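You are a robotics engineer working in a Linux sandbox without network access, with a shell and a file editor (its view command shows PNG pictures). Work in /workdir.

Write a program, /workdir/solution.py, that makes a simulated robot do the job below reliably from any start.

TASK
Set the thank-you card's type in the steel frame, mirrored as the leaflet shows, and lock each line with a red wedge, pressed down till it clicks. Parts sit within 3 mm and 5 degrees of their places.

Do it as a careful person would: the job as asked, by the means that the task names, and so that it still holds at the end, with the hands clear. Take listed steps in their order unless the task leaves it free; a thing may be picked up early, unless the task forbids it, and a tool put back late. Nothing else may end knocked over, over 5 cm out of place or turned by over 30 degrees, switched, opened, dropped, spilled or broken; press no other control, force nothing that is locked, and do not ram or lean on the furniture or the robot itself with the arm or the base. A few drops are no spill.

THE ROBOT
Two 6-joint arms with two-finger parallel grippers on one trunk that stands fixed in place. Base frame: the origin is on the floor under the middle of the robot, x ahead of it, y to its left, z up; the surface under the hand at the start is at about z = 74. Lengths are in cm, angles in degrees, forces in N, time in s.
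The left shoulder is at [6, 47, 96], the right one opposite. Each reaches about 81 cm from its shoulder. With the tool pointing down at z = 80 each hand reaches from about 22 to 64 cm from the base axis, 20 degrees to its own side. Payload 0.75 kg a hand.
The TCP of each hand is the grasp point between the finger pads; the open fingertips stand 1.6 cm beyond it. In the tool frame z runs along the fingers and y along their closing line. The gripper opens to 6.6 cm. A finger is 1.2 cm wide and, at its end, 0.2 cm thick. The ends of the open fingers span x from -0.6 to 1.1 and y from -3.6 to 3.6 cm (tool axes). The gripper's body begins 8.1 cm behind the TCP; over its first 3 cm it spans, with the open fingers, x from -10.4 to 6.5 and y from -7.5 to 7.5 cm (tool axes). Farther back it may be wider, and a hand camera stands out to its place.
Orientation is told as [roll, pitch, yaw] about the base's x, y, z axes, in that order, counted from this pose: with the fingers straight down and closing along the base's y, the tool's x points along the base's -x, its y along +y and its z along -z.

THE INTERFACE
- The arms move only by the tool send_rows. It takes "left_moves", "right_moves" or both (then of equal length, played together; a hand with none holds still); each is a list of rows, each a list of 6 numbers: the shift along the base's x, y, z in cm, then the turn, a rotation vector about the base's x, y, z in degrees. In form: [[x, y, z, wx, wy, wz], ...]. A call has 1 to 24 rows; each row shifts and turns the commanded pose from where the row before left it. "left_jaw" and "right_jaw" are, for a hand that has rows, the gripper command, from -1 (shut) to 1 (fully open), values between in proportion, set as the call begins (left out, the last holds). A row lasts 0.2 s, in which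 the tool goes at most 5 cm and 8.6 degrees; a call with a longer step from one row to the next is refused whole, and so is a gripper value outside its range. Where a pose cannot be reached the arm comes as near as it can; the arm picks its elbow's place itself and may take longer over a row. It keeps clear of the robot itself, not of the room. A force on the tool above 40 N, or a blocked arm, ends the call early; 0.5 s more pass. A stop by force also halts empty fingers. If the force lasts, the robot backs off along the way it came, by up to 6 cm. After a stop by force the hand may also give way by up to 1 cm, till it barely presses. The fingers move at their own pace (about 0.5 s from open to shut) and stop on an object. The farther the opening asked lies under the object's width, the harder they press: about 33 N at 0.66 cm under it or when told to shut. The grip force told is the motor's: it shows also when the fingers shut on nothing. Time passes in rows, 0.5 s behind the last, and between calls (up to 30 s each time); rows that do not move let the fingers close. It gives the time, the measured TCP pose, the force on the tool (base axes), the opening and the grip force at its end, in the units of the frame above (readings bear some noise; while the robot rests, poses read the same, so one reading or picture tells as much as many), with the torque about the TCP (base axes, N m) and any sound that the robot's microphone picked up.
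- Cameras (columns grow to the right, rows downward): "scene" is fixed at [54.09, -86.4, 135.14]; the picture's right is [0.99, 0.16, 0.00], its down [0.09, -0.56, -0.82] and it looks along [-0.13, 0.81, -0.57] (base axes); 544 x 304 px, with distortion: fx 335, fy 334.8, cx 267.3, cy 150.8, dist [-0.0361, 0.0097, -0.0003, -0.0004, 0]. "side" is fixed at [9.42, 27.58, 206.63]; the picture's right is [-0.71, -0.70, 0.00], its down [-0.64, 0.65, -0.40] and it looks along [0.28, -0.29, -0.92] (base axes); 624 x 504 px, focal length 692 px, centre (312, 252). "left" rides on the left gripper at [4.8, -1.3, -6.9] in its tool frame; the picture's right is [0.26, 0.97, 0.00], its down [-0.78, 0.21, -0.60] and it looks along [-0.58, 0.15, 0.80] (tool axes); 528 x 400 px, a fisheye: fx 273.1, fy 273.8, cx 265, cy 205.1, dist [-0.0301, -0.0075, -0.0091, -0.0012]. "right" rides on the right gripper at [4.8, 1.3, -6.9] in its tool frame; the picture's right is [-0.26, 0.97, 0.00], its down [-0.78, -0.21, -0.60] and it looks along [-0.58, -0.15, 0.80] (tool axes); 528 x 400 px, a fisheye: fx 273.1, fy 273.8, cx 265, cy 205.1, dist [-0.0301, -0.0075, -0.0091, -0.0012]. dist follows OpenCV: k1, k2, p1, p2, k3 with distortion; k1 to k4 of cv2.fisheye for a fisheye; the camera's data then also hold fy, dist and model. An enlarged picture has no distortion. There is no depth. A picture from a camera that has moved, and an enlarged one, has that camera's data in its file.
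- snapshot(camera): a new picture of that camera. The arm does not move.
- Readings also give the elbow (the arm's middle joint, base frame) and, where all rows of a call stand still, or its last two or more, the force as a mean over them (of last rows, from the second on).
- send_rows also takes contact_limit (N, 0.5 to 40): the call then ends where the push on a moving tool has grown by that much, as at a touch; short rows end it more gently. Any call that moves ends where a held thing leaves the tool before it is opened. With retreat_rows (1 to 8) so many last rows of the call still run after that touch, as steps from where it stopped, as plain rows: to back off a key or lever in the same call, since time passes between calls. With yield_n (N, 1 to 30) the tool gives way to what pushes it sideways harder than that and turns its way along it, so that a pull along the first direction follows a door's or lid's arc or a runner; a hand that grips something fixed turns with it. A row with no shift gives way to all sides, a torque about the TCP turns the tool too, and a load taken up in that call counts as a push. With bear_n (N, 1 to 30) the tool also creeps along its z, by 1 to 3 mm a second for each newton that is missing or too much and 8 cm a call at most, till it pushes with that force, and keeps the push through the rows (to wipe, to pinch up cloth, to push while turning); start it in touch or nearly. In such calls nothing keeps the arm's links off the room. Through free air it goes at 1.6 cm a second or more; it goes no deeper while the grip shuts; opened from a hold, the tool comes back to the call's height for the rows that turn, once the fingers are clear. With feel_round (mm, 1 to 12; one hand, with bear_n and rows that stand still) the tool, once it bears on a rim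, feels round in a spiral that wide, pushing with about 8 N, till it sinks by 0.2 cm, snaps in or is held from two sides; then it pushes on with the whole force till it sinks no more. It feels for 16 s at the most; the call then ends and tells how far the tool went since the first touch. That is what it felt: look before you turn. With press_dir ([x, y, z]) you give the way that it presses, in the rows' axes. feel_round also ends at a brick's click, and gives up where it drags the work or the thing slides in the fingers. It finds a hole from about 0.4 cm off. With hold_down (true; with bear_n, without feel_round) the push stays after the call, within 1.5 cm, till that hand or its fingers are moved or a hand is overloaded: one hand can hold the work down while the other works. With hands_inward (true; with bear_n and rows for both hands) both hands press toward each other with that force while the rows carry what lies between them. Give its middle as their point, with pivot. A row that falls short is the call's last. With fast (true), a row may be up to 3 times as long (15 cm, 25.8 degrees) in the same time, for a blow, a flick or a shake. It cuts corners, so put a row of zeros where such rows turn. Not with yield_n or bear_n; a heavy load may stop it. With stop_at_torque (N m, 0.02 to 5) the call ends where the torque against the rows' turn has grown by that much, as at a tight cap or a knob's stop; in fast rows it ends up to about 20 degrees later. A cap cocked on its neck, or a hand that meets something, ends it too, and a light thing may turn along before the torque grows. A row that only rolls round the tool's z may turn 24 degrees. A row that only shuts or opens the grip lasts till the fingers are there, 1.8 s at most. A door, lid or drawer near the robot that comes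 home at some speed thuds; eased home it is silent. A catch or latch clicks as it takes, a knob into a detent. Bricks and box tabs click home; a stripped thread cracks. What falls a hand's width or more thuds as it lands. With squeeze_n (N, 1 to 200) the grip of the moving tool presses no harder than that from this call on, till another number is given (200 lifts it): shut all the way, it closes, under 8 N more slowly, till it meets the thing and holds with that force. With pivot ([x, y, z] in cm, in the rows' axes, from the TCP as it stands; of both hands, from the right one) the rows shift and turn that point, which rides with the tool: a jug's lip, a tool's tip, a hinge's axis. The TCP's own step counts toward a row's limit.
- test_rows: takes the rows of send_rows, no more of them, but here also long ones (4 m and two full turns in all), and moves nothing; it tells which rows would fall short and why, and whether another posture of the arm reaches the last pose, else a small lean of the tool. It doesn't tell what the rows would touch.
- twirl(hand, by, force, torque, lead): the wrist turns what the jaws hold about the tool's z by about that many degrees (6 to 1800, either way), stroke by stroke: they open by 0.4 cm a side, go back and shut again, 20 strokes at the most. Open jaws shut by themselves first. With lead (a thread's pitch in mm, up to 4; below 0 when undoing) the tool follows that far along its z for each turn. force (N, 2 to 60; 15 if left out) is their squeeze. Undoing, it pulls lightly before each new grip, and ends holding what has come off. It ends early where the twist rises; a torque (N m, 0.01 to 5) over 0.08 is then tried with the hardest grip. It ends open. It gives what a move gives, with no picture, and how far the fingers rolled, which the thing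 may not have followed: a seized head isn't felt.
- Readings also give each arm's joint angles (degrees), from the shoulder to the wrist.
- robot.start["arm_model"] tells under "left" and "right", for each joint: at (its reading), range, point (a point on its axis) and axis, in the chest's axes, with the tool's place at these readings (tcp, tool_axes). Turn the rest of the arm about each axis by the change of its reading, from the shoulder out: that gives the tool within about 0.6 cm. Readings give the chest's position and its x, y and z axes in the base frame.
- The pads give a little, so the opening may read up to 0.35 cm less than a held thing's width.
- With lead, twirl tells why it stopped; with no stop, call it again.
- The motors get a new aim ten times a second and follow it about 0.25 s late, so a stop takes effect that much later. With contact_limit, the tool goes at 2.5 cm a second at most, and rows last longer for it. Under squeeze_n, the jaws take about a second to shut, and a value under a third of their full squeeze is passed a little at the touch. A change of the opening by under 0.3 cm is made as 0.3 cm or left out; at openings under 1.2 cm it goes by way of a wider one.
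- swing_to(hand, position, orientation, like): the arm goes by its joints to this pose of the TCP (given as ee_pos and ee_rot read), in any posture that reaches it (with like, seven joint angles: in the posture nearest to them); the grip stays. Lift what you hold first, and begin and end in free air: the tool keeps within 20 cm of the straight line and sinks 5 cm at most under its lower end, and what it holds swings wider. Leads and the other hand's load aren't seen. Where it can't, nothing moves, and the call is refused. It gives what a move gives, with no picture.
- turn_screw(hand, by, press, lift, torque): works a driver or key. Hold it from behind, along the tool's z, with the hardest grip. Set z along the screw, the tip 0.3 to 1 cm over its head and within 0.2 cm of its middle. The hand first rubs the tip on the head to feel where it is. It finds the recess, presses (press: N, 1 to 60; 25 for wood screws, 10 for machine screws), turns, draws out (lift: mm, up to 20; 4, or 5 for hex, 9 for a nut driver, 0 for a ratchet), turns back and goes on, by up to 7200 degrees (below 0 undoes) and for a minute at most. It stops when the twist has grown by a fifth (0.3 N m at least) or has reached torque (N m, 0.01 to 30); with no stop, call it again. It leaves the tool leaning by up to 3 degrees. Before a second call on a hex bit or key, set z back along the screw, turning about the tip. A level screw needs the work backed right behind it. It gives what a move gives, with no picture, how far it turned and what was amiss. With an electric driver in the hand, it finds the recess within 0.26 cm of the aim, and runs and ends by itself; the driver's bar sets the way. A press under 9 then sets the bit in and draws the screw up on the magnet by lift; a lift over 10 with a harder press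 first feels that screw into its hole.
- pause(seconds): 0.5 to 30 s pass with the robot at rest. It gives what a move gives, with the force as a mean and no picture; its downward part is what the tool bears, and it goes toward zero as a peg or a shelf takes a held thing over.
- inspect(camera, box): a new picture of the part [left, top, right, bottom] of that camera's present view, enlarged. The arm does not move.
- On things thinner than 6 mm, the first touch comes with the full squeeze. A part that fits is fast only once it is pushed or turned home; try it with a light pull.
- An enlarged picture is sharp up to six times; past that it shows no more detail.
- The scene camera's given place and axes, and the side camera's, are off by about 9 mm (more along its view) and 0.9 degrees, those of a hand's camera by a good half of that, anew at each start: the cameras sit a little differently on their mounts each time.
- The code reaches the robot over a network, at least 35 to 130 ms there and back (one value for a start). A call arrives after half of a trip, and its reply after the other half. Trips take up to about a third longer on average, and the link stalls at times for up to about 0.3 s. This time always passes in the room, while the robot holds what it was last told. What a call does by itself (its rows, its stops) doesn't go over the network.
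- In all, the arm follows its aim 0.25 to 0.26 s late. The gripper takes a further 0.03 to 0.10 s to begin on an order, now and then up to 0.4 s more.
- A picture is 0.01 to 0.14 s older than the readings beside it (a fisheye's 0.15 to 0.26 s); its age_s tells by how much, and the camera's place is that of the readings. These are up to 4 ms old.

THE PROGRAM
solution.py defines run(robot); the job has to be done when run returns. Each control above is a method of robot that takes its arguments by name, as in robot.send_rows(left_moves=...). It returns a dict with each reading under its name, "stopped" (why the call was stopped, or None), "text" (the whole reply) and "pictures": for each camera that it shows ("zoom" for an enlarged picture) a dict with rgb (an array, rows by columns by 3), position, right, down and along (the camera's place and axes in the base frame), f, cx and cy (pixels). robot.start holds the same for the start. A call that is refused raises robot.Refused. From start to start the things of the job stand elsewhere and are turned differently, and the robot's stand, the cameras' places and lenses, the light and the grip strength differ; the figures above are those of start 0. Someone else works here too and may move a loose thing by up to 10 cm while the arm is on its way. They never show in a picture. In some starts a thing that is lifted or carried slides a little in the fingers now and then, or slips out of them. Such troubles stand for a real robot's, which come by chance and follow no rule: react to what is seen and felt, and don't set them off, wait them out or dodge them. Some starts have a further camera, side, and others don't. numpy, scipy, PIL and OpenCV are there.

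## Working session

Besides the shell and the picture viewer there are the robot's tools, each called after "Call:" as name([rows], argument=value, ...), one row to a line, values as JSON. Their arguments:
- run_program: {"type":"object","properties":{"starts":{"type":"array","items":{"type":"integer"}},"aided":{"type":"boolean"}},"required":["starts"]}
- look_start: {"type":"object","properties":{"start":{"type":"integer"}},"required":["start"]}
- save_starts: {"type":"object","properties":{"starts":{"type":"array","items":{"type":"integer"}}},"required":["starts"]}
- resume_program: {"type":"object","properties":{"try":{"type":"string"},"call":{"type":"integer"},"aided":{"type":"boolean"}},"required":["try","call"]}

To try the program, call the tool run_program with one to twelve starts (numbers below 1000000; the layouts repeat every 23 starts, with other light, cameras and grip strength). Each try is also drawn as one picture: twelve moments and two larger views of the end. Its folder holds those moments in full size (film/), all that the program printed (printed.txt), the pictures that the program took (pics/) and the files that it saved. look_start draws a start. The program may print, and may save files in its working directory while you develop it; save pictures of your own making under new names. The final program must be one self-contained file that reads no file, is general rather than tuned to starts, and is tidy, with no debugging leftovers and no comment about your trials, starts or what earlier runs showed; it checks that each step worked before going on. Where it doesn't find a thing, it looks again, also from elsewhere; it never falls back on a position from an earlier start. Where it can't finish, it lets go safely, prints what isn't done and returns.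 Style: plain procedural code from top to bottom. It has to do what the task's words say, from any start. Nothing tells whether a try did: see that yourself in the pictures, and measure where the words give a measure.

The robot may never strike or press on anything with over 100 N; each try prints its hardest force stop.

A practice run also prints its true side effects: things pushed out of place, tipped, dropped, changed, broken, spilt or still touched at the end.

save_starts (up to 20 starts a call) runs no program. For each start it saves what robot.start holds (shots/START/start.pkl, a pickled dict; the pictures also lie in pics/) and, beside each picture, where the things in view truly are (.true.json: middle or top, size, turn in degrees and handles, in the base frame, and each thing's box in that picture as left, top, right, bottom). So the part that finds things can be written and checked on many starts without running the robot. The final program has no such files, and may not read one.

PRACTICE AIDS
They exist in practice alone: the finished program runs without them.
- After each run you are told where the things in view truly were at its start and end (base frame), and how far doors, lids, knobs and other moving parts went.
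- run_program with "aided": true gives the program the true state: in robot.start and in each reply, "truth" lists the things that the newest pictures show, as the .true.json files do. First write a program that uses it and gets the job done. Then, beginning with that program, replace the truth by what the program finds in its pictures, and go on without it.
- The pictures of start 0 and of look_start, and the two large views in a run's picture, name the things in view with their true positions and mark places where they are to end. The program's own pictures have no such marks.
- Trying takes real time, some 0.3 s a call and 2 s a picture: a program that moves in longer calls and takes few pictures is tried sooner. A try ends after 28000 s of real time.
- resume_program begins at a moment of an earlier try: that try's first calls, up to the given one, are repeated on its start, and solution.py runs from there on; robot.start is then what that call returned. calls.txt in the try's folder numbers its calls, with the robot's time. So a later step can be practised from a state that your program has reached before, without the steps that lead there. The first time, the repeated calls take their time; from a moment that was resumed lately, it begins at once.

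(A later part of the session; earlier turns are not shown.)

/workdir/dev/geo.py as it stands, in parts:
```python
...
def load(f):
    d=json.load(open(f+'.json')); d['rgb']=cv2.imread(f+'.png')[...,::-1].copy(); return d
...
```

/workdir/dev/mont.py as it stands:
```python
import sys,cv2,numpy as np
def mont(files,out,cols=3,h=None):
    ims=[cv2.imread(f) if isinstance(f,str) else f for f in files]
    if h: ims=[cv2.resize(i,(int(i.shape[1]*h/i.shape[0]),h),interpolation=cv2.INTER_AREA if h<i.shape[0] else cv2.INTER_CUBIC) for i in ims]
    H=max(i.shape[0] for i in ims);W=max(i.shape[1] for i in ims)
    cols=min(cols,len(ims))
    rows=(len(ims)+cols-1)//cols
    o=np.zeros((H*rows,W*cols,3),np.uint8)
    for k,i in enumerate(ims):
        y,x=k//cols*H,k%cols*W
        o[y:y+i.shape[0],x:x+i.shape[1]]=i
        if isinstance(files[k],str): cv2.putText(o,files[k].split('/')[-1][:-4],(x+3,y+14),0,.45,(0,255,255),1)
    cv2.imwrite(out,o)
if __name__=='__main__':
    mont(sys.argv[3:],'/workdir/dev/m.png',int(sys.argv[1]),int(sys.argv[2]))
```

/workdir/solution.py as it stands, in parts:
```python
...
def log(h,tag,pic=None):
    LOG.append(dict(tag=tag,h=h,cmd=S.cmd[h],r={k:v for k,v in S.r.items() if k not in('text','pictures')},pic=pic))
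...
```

View /workdir/dev/m.png

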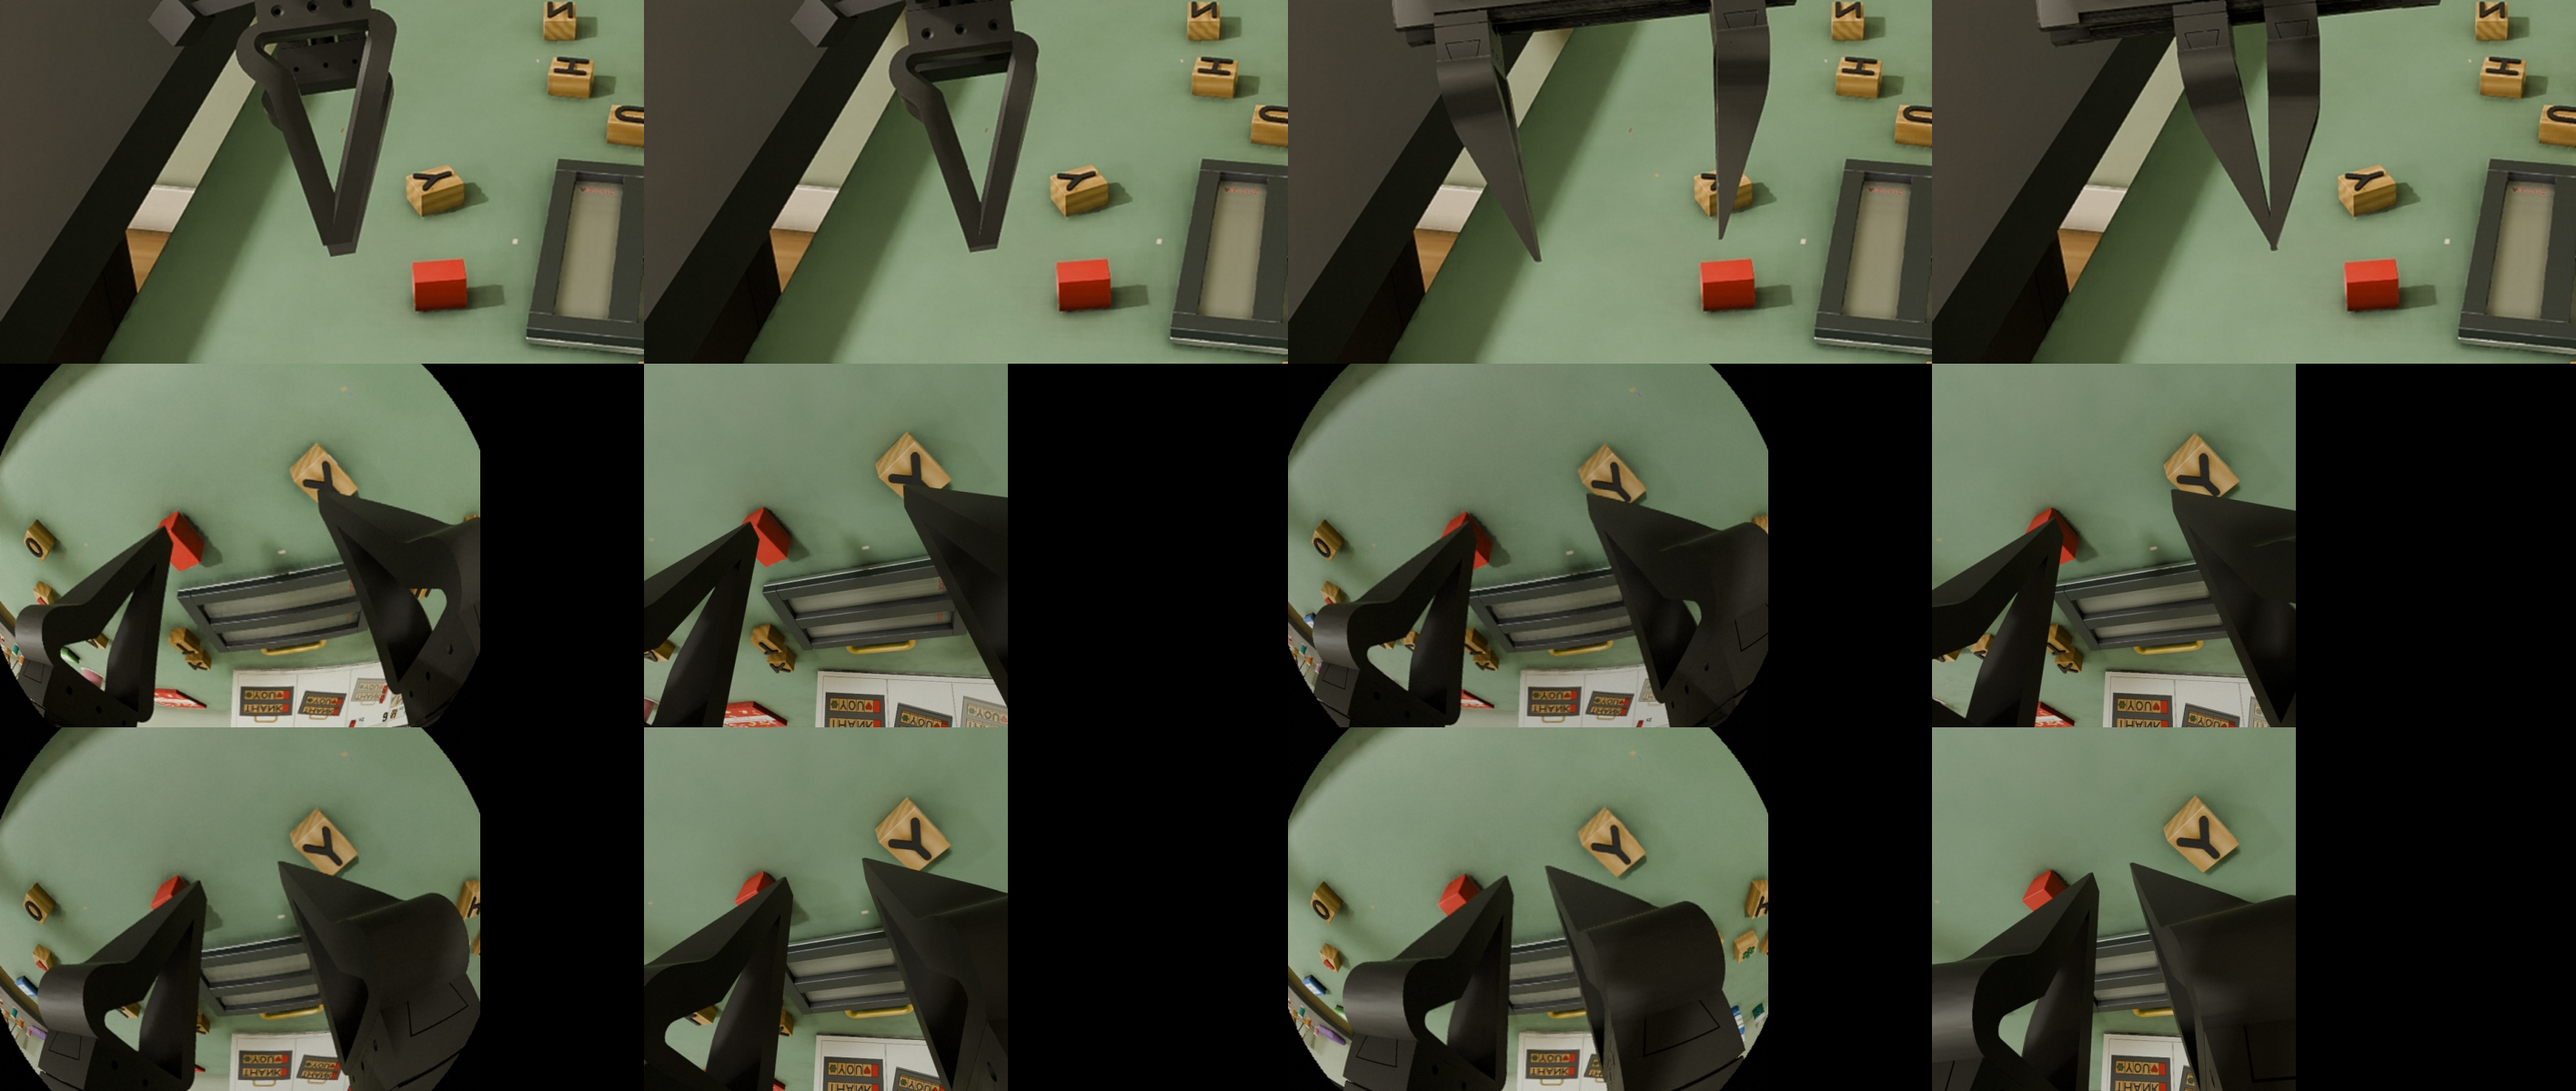

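```bash
cd /workdir; cat dev/a3.py dev/a5.py dev/a6.py dev/a7.py; python3 -c "
import pickle,cv2,sys
sys.path.insert(0,'dev')
from mont import mont
L=pickle.load(open('runs/008_start0/log.pkl','rb'))
print([(i,l['tag'],l['h'][0],l['pic']['rgb'].shape[0]) for i,l in enumerate(L)])
mont([l['pic']['rgb'][...,::-1].copy() for l in L if l['pic']['rgb'].shape[0]==528][:12],'dev/m.png',4,440)
"; tail -40 solution.py
```

```text
import sys,pickle,time; sys.path.insert(0,'dev')
import vis
from vis import *; from mont import mont
np.set_printoptions(precision=3,suppress=True,linewidth=170)
def fitdims(views,model,g,free,reaches,verbose=True):
    g=np.array(g,float)
    for reach in reaches:
        E,B=model(*g);dE=[]
        for j in free:
            g2=g.copy();g2[j]+=1e-5;dE.append((model(*g2)[0][:,:3]-E[:,:3])/1e-5)
        H=np.eye(len(free)+2)*1.;b=np.zeros(len(free)+2);sc=[];rs=[]
        for v in views:
            d=v['d'];T,s,info=fit(d,E,v['T'],B,v['mask'],(reach,reach));v['T']=T;sc.append(s);v['sc']=s
            if info is None: continue
            idx,P,uv,n,gg=outline(d,E,T,[(T,B)],v['mask']);off,st=find(d,uv,n,E[idx,12].astype(int),reach)
            w=np.clip(st/20,0,1)*(st>5)/(1+(off/(reach*.3))**2)**2
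            A=np.c_[np.cross(P-P.mean(0),gg),gg];D=np.array([(gg*(e[idx]@T[:3,:3].T)).sum(1) for e in dE]).T
            D=np.c_[D,n]
            K=np.linalg.solve(A.T@(A*w[:,None])+1e-6*np.eye(6),A.T@(np.c_[D,off]*w[:,None]));Z=np.c_[D,off]-A@K
            H+=Z[:,:-1].T@(Z[:,:-1]*w[:,None]);b+=Z[:,:-1].T@(w*Z[:,-1]);rs.append(np.sqrt(np.average(off**2,weights=w+1e-9)))
        x=np.linalg.solve(H[:-2,:-2],b[:-2]);g[free]+=x
        if verbose: print(reach,g,np.round(np.percentile(sc,[10,50,90]),2),np.round(np.median(rs),3),np.linalg.solve(H,b)[-2:])
    return g
if __name__=='__main__':
    W=pose([53.1,-10,74],rv([0,0,-90]))
    cal=pickle.load(open('dev/cal.pkl','rb'));views=[]
    for run in cal:
        L=[e for e in pickle.load(open(f'runs/{run}/log.pkl','rb')) if e['pic'] is not None]
        mask=cv2.dilate((np.percentile([e['pic']['rgb'].max(2) for e in L[33:]],70,0)<85).astype(np.uint8),np.ones((7,7)))>0
        ref=[k for k in range(len(L))]
        c0={'007_start0':([-2.6,-4.4,-.8],[-.7,.8,0]),'007_start9':([2.55,2.1,1.1],[.7,-1.5,-.4])}[run]
        for k,e in enumerate(L):
            C=campose(e['pic']);Ct=pose(C[:3,3]+c0[1],rv(c0[0])@C[:3,:3])
            views.append(dict(d=e['pic'],mask=mask,T=inv(Ct)@W,run=run,k=k,cmd=e['cmd']))
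    E,B=frame_model()
    g=fitdims([v for v in views if v['k']>32],frame_model,[20,12.8,1.6,3.8,2,.4,1.6],[1,2,3,4,5],[14,10,8,6,5,4,4,3,3,2,2])
    g=fitdims([v for v in views if v['k']>32 and v['sc']>.75],frame_model,g,[1,2,3,4,5,6],[2,2,2])
    pickle.dump(g,open('dev/g.pkl','wb'))
    E,B=frame_model(*g)
    mont([draw(v['d'],E,v['T'],B,v['mask'],1.5) for v in [views[i] for i in (36,42,69+42,69+48)]],'dev/m.png',2)
import sys,pickle,time; sys.path.insert(0,'dev')
from vis import *; from mont import mont; from a3 import fitdims
from scipy.optimize import least_squares
exec(open('dev/kin.py').read())
np.set_printoptions(precision=2,suppress=True,linewidth=170)
M=pose([4.8,1.27,-6.9],Rot.from_matrix(np.array([[-0.2560, 0.9667, 0.0], [-0.776, -0.2054, -0.5963], [-0.5765, -0.1527, 0.8027]]).T).as_matrix())
W=pose([52.95,-10,74],rv([0,0,-90]));G=[20,12.54,1.6,3.68,2,.82,1.6];E,B=frame_model(*G);h='right'
def cam(x,v,mode):
    q=v['q']+x[:6]
    if mode>0:
        p,R=fk(h,v['q']);w=p-L3*R[:,2];r=np.hypot(*(w-SH[h])[:2])
        q=q+[0,x[12]*(r-50)/50,x[13]*(np.sin(np.radians(v['q'][1]+v['q'][2]))-1),0,0,0]
        ax5=(Rz(q[0])@Ry(q[1]+q[2]));a6=(ax5@Rz(q[3]))[:,1];tq=np.cross(R[:,2],[0,0,-1.])
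        q=q+[0,0,0,x[14]*tq@ax5[:,2],x[15]*tq@a6,0]
    if mode>1: q=q+x[16:22]*v['dir']
    return pose(x[22:25])@pose(*fk(h,q))@M@pose(x[9:12],rv(x[6:9]))
def res(x,V,mode,full=False):
    o=[]
    for v in V:
        C=cam(x,v,mode);Ct=W@inv(v['T']);D=Ct@inv(C);c=C[:3,3]+C[:3,2]*10
        o.append(np.r_[rvof(D[:3,:3]),(ap(D,c)-c)*5])
    if full: return np.array(o)/[1,1,1,5,5,5]
    return np.r_[np.ravel(o),x*np.r_[[.03]*6,[.3]*3,[.5]*3,[.03]*10,[.5]*3]]
allv=[]
for run in ('007_start0','007_start9'):
    L=[e for e in pickle.load(open(f'runs/{run}/log.pkl','rb')) if e['pic'] is not None]
    mask=cv2.dilate((np.percentile([e['pic']['rgb'].max(2) for e in L[33:]],70,0)<85).astype(np.uint8),np.ones((7,7)))>0
    c0={'007_start0':([-2.6,-4.4,-.8],[-.7,.8,0]),'007_start9':([2.55,2.1,1.1],[.7,-1.5,-.4])}[run]
    V=[];qp=0
    for k,e in enumerate(L):
        C=campose(e['pic']);Tt=C@inv(M);q=ik(h,Tt[:3,3],Tt[:3,:3]);Ct=pose(C[:3,3]+c0[1],rv(c0[0])@C[:3,:3])
        T,sc,_=fit(e['pic'],E,inv(Ct)@W,B,mask,(20,14,10,8,6,4,3,2,2));qc=ik(h,*e['cmd'])
        V.append(dict(d=e['pic'],mask=mask,T=T,sc=sc,q=q,k=k,dir=np.sign(qc-qp),qc=qc));qp=qc
    for it in range(3):
        good=[v for v in V if v['sc']>.75 and v['k']>31]
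        x=least_squares(res,np.zeros(25),args=(good,1),loss='soft_l1').x
        for v in V:
            T,sc,_=fit(v['d'],E,inv(cam(x,v,1))@W,B,mask,(10,8,6,4,3,2,2))
            if sc>v['sc']: v['T'],v['sc']=T,sc
    good=[v for v in V if v['sc']>.7 and v['k']>31];print(run,len(good));allv+=good
    for mode in (0,1,2):
        x=least_squares(res,np.zeros(25),args=(good,mode),loss='soft_l1').x
        r=res(x,good,mode,True);print(mode,x[:6],x[6:12],x[12:16],x[16:22],x[22:],'\n   rms',r.std(0),'max',np.abs(r).max(0))
    x=least_squares(res,np.zeros(25),args=(good,1),loss='soft_l1').x
    for v in V[:33:2]:
        Tt=W@inv(v['T'])@inv(M@pose(x[9:12],rv(x[6:9])));Tt[:3,3]-=x[22:25]
        print('%5.2f %.2f'%((v['qc']-V[0]['qc'])[0],v['sc']),res(x,[v],1,True)[0],ik(h,Tt[:3,3],Tt[:3,:3])-v['q'])
fitdims(allv,frame_model,G,[1,2,3,4,5],[2,2,2])
pickle.dump(allv,open('/tmp/allv.pkl','wb'))
import sys,pickle,time; sys.path.insert(0,'dev')
from vis import *; from mont import mont
np.set_printoptions(precision=3,suppress=True,linewidth=170)
V=pickle.load(open('/tmp/allv.pkl','rb'))
G=[20,12.54,1.6,3.68,2,.82,1.6];E,B=frame_model(*G)
for VV in (V[:34],V[34:]):
  x=np.zeros(7);d0=dict(VV[0]['d'])
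  def setp(d,x):
    d.update(f=d0['f']+x[0],fy=d0['fy']+x[1],cx=d0['cx']+x[2],cy=d0['cy']+x[3],dist=np.array(d0['dist'])+[x[4]/100,x[5]/100,0,0])
  for reach in(5,4,3,3,2,2,2,2):
    H=np.eye(7)*.01;b=np.zeros(7);sc=[];rs=[]
    for v in VV:
        d=v['d'];setp(d,x);T,s,info=fit(d,E,v['T'],B,v['mask'],(reach,reach));v['T']=T;sc.append(s)
        idx,P,uv,n,gg=outline(d,E,T,[(T,B)],v['mask']);off,st=find(d,uv,n,E[idx,12].astype(int),reach)
        w=np.clip(st/20,0,1)*(st>5)/(1+(off/(reach*.3))**2)**2
        D=[]
        for j in range(6):
            d2=dict(d);setp(d2,x+np.eye(7)[j]*1e-3);D.append(((project(d2,P)-uv)*n).sum(1)*1e3)
        D=np.array(D+[np.ones(len(P))]).T;A=np.c_[np.cross(P-P.mean(0),gg),gg];off=off-x[6]
        K=np.linalg.solve(A.T@(A*w[:,None])+1e-6*np.eye(6),A.T@(np.c_[D,off]*w[:,None]));Z=np.c_[D,off]-A@K
        H+=Z[:,:-1].T@(Z[:,:-1]*w[:,None]);b+=Z[:,:-1].T@(w*Z[:,-1]);rs.append(np.sqrt(np.average(off**2,weights=w+1e-9)))
    x+=np.linalg.solve(H,b);print(reach,x,np.percentile(sc,[10,50,90]),np.median(rs))
  for v in VV: setp(v['d'],x*0)
mont([draw(v['d'],E,fit(v['d'],E,v['T'],B,v['mask'],(3,3,2))[0],B,v['mask'],1.5) for v in [V[i] for i in (0,5,40,50)]],'dev/m.png',2)
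import sys,pickle,time; sys.path.insert(0,'dev')
from vis import *; from geo import load
np.set_printoptions(precision=2,suppress=True,linewidth=170)
pairs=[(load('runs/006_start0/pics/%03d_right'%a),load('runs/006_start0/pics/%03d_zoom'%(a+1))) for a in (3,8,11,21)]
L=pickle.load(open('runs/008_start5/log.pkl','rb'));pairs+=[(L[i]['pic'],L[i+1]['pic']) for i in (0,8,36,40)]
for a,z in pairs:
    H,W=z['rgb'].shape[:2];u,v=np.meshgrid(np.arange(W),np.arange(H))
    P=np.stack([(u-z['cx'])/z['f'],(v-z['cy'])/z['f'],np.ones_like(u)],-1);uv=project(a,P).astype(np.float32)
    A=cv2.remap(a['rgb'],uv[...,0],uv[...,1],cv2.INTER_CUBIC);g=lambda i:cv2.GaussianBlur(cv2.cvtColor(i,cv2.COLOR_RGB2GRAY),(0,0),1.5)
    c=cv2.goodFeaturesToTrack(g(z['rgb']),60,.03,12);c2,st,err=cv2.calcOpticalFlowPyrLK(g(z['rgb']),g(A),c,None,winSize=(21,21),maxLevel=1)
    c=c[:,0];c2=c2[:,0];pr=lambda c:project(a,np.c_[(c[:,0]-z['cx'])/z['f'],(c[:,1]-z['cy'])/z['f'],np.ones(len(c))])
    d=pr(c2)-pr(c);X=np.c_[np.ones(len(c)),(pr(c)-[265,205])/100];k=np.linalg.norm(d-np.median(d,0),axis=1)<1.5
    print(round(z['f']),len(c),np.median(d,0),d[k].std(0),np.linalg.lstsq(X[k],d[k],rcond=None)[0].T.ravel(),np.array(a['position'])-z['position'])
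from mont import mont
ims=[]
for a,z in (pairs[0],pairs[3],pairs[5]):
    H,W=z['rgb'].shape[:2];u,v=np.meshgrid(np.arange(W),np.arange(H))
    P=np.stack([(u-z['cx'])/z['f'],(v-z['cy'])/z['f'],np.ones_like(u)],-1);uv=project(a,P).astype(np.float32)
    A=cv2.remap(a['rgb'],uv[...,0],uv[...,1],cv2.INTER_CUBIC).astype(np.float32);Z=cv2.GaussianBlur(z['rgb'],(0,0),1).astype(np.float32)
    ims.append(np.clip(128+3*(A-Z*A.mean()/Z.mean()),0,255).astype(np.uint8))
mont(ims,'dev/m.png',3)
[(0, 'letter t block', 'r', 400), (1, 'letter t block zoom', 'r', 528), (2, 'letter t block', 'r', 400), (3, 'letter t block zoom', 'r', 528), (4, 'letter a block', 'r', 400), (5, 'letter a block zoom', 'r', 528), (6, 'letter a block', 'r', 400), (7, 'letter a block zoom', 'r', 528), (8, 'letter k block', 'r', 400), (9, 'letter k block zoom', 'r', 528), (10, 'letter k block', 'r', 400), (11, 'letter k block zoom', 'r', 528), (12, 'letter o block', 'r', 400), (13, 'letter o block zoom', 'r', 528), (14, 'letter o block', 'r', 400), (15, 'letter o block zoom', 'r', 528), (16, 'heart block', 'r', 400), (17, 'heart block zoom', 'r', 528), (18, 'heart block', 'r', 400), (19, 'heart block zoom', 'r', 528), (20, 'locking wedge', 'r', 400), (21, 'locking wedge zoom', 'r', 528), (22, 'locking wedge', 'r', 400), (23, 'locking wedge zoom', 'r', 528), (24, 'letter l block', 'r', 400), (25, 'letter l block zoom', 'r', 528), (26, 'letter l block', 'r', 400), (27, 'letter l block zoom', 'r', 528), (28, 'letter h block', 'l', 400), (29, 'letter h block zoom', 'l', 528), (30, 'letter h block', 'l', 400), (31, 'letter h block zoom', 'l', 528), (32, 'letter n block', 'l', 400), (33, 'letter n block zoom', 'l', 528), (34, 'letter n block', 'l', 400), (35, 'letter n block zoom', 'l', 528), (36, 'flower block', 'l',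 400), (37, 'flower block zoom', 'l', 528), (38, 'flower block', 'l', 400), (39, 'flower block zoom', 'l', 528), (40, 'letter y block', 'l', 400), (41, 'letter y block zoom', 'l', 528), (42, 'letter y block', 'l', 400), (43, 'letter y block zoom', 'l', 528), (44, 'letter u block', 'l', 400), (45, 'letter u block zoom', 'l', 528), (46, 'letter u block', 'l', 400), (47, 'letter u block zoom', 'l', 528), (48, 'locking wedge', 'l', 400), (49, 'locking wedge zoom', 'l', 528), (50, 'locking wedge', 'l', 400), (51, 'locking wedge zoom', 'l', 528), (52, 'letter e block', 'l', 400), (53, 'letter e block zoom', 'l', 528), (54, 'letter e block', 'l', 400), (55, 'letter e block zoom', 'l', 528)]
    w=np.array(p)-L3*R[:,2]-SH[h];d=np.linalg.norm(w)
    if d>L1+L2-.01: return None
    q1=np.degrees(np.arctan2(w[1],w[0]));el=np.degrees(np.arccos(w[2]/d))
    a=np.degrees(np.arccos((L1**2+d*d-L2**2)/(2*L1*d)));b=np.degrees(np.arccos((L2**2+d*d-L1**2)/(2*L2*d)))
    q2=el-a-DL;q3=el+b-q2
    M=(Rz(q1)@Ry(q2+q3)).T@R
    return np.array([q1,q2,q3,*np.degrees([np.arctan2(M[1,2],M[0,2]),np.arccos(M[2,2]),np.arctan2(M[2,1],-M[2,0])])])
def qread(r,h): return np.delete(r[h+'_joint angles'],2)*SG[h]
LOG=[]
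def log(h,tag,pic=None):
    LOG.append(dict(tag=tag,h=h,cmd=S.cmd[h],r={k:v for k,v in S.r.items() if k not in('text','pictures')},pic=pic))
def snap(h,tag,box=None):
    r=S.robot.snapshot(camera=h) if box is None else S.robot.inspect(camera=h,box=box)
    log('right',tag,list(r['pictures'].values())[0])
def show(h,tag=''): pass
def run(robot):
    init(robot);h='right'
    go('left',[33,25,100],tool(0))
    sc=robot.start['pictures']['scene'];A=np.array([sc['right'],sc['down'],sc['along']])
    p=np.array([42,-48,104.]);v=p-sc['position'];v/=np.linalg.norm(v)
    z=np.array([0,0,-1.]);z-=v*(v@z);z/=np.linalg.norm(z)
    for x in (np.cross(z,v),-v):
        if x[0]>.5: x=-x
        R=np.array([x,np.cross(z,x),z]).T
        for jaw in (1,-1):
            go(h,p,R,hold=4,right_jaw=jaw)
            c=A@(p-2.5*z-sc['position']);u=c[:2]/c[2]*sc['f']+[sc['cx'],sc['cy']]
            snap('scene','finger',[int(u[0]-80),int(u[1]-45),int(u[0]+80),int(u[1]+45)])
    go(h,[46,-13,88],tool(0),right_jaw=1)
    for tgt,yaw in (([44,-10,84],30),([44.3,-10.3,83.5],30),([49,-15,86],-30)):
        go(h,tgt,tool(yaw));print('move',S.r['time'],S.r['right_ee_pos'],S.r['right_ee_rot'])
        for k in range(6):
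            snap(h,'settle',[150,40,380,270]);print(LOG[-1]['pic']['position'],LOG[-1]['pic']['age_s']);time.sleep(.2)
        t=time.time();S.r=robot.pause(seconds=1);print(time.time()-t,S.r['time'],S.r['right_ee_pos'],S.r['right_ee_rot'])
    go(h,[36,-10,84],tool(0))
    for jaw in (1,.5,0,-.5):
        go(h,[36,-10,84],hold=5,right_jaw=jaw);snap(h,'jaw');snap(h,'jawz',[110,50,420,360])
    for box in ([0,0,528,400],[60,0,470,400],[100,20,430,300],[100,100,430,200]):
        snap(h,'box',box);d=LOG[-1]['pic'];print(box,d['f'],d['cx'],d['cy'],d['rgb'].shape)
    pickle.dump(LOG,open('log.pkl','wb'))
```

View /workdir/dev/m.png

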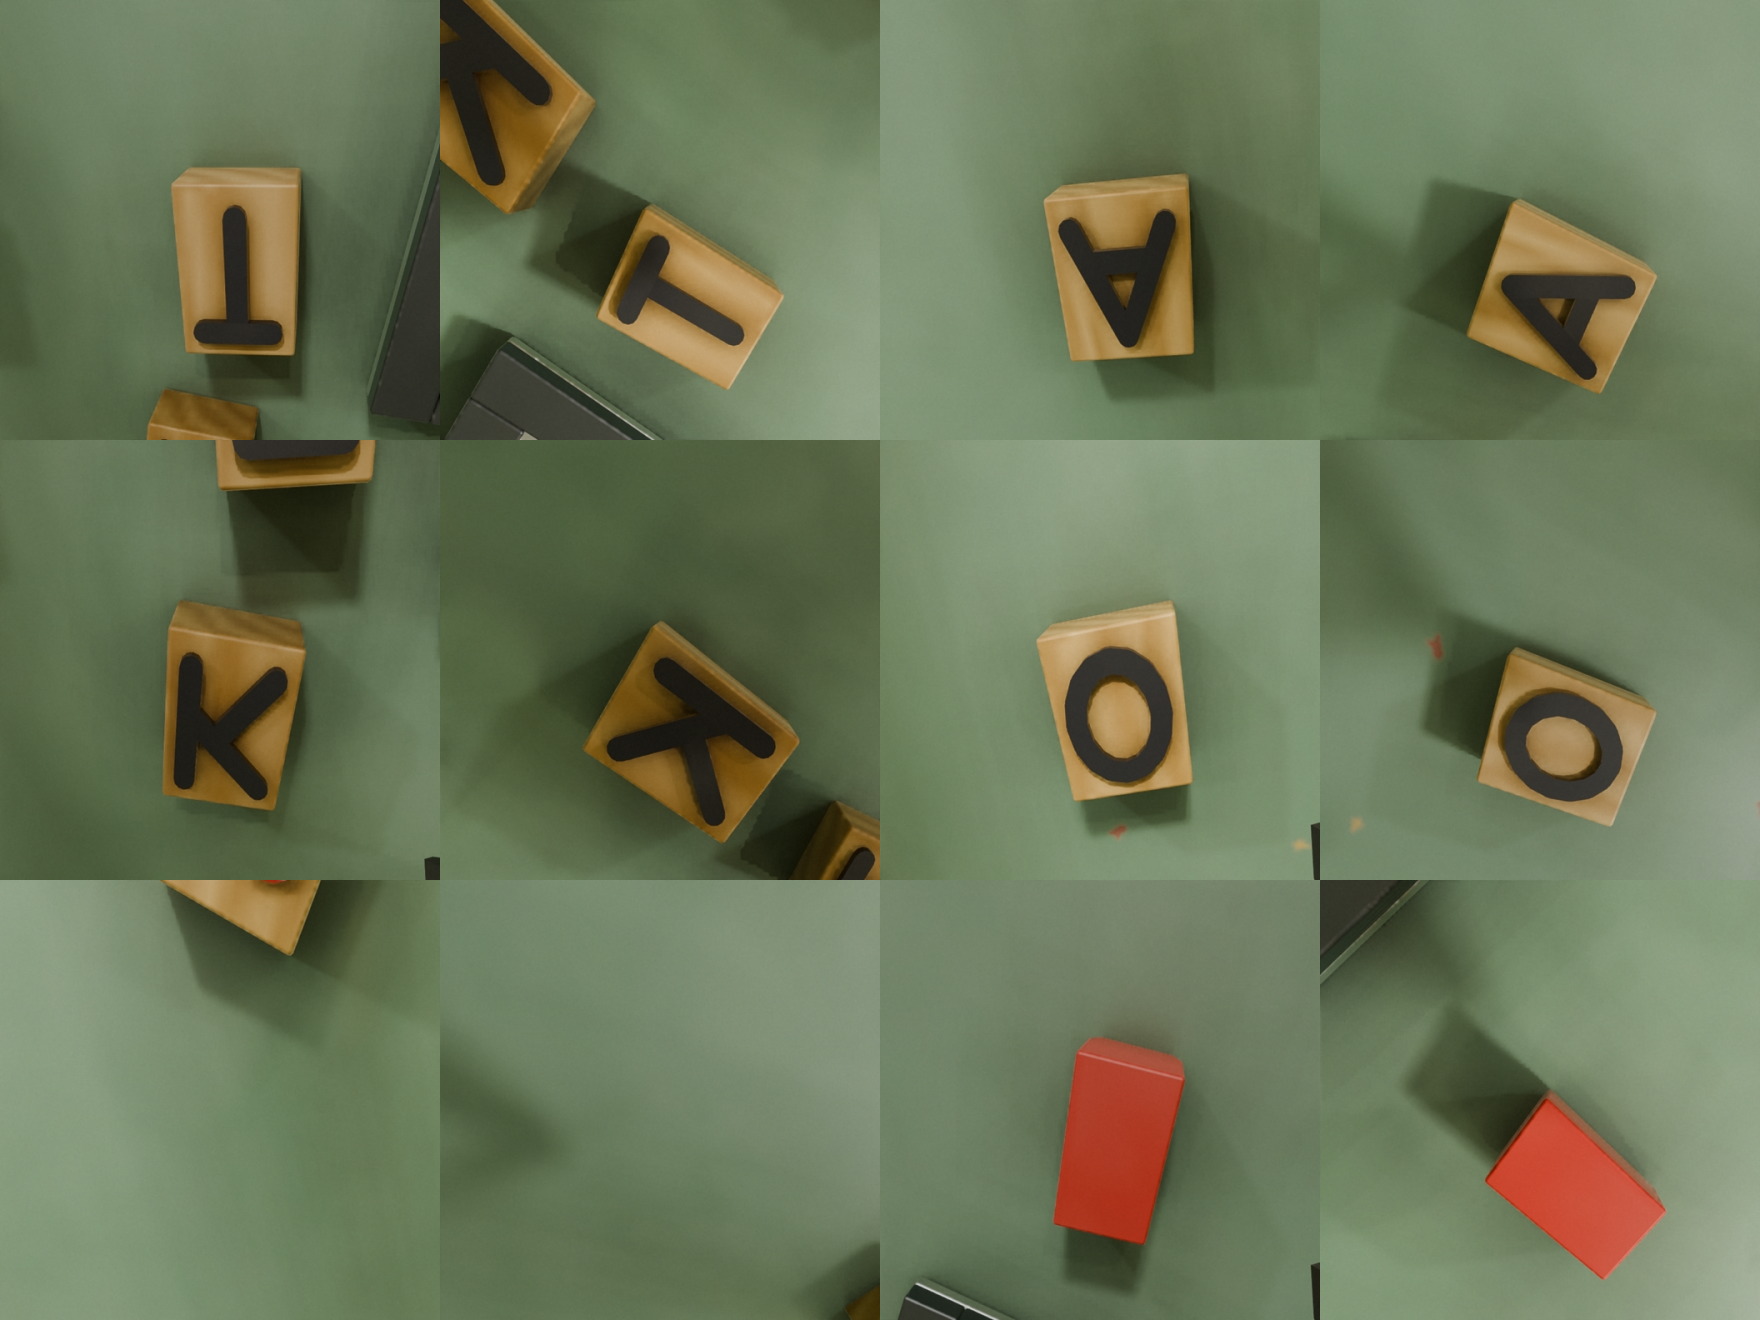

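```bash
cd /workdir; python3 -c "
import pickle,cv2,sys,numpy as np
sys.path.insert(0,'dev')
from mont import mont
L=pickle.load(open('runs/009_start0/log.pkl','rb'))
g=lambda a:(255*(a/255.)**.55).astype(np.uint8)[...,::-1].copy()
ims=[g(l['pic']['rgb']) for l in L if l['tag']=='jawz']
print([l['r']['right_gripper_width'] for l in L if l['tag']=='jawz'])
ims=[cv2.resize(i[130:400,90:450],None,fx=2.5,fy=2.5,interpolation=cv2.INTER_CUBIC) for i in ims]
mont(ims,'dev/m.png',2)
mont([pickle.load(open(f'shots/{s}/start.pkl','rb'))['pictures'][h]['rgb'][...,::-1].copy() for s in range(1,7) for h in ('left','right')],'dev/m2.png',4,330)
"
```

```text
[6.6, 4.99, 3.3, 1.6]
```

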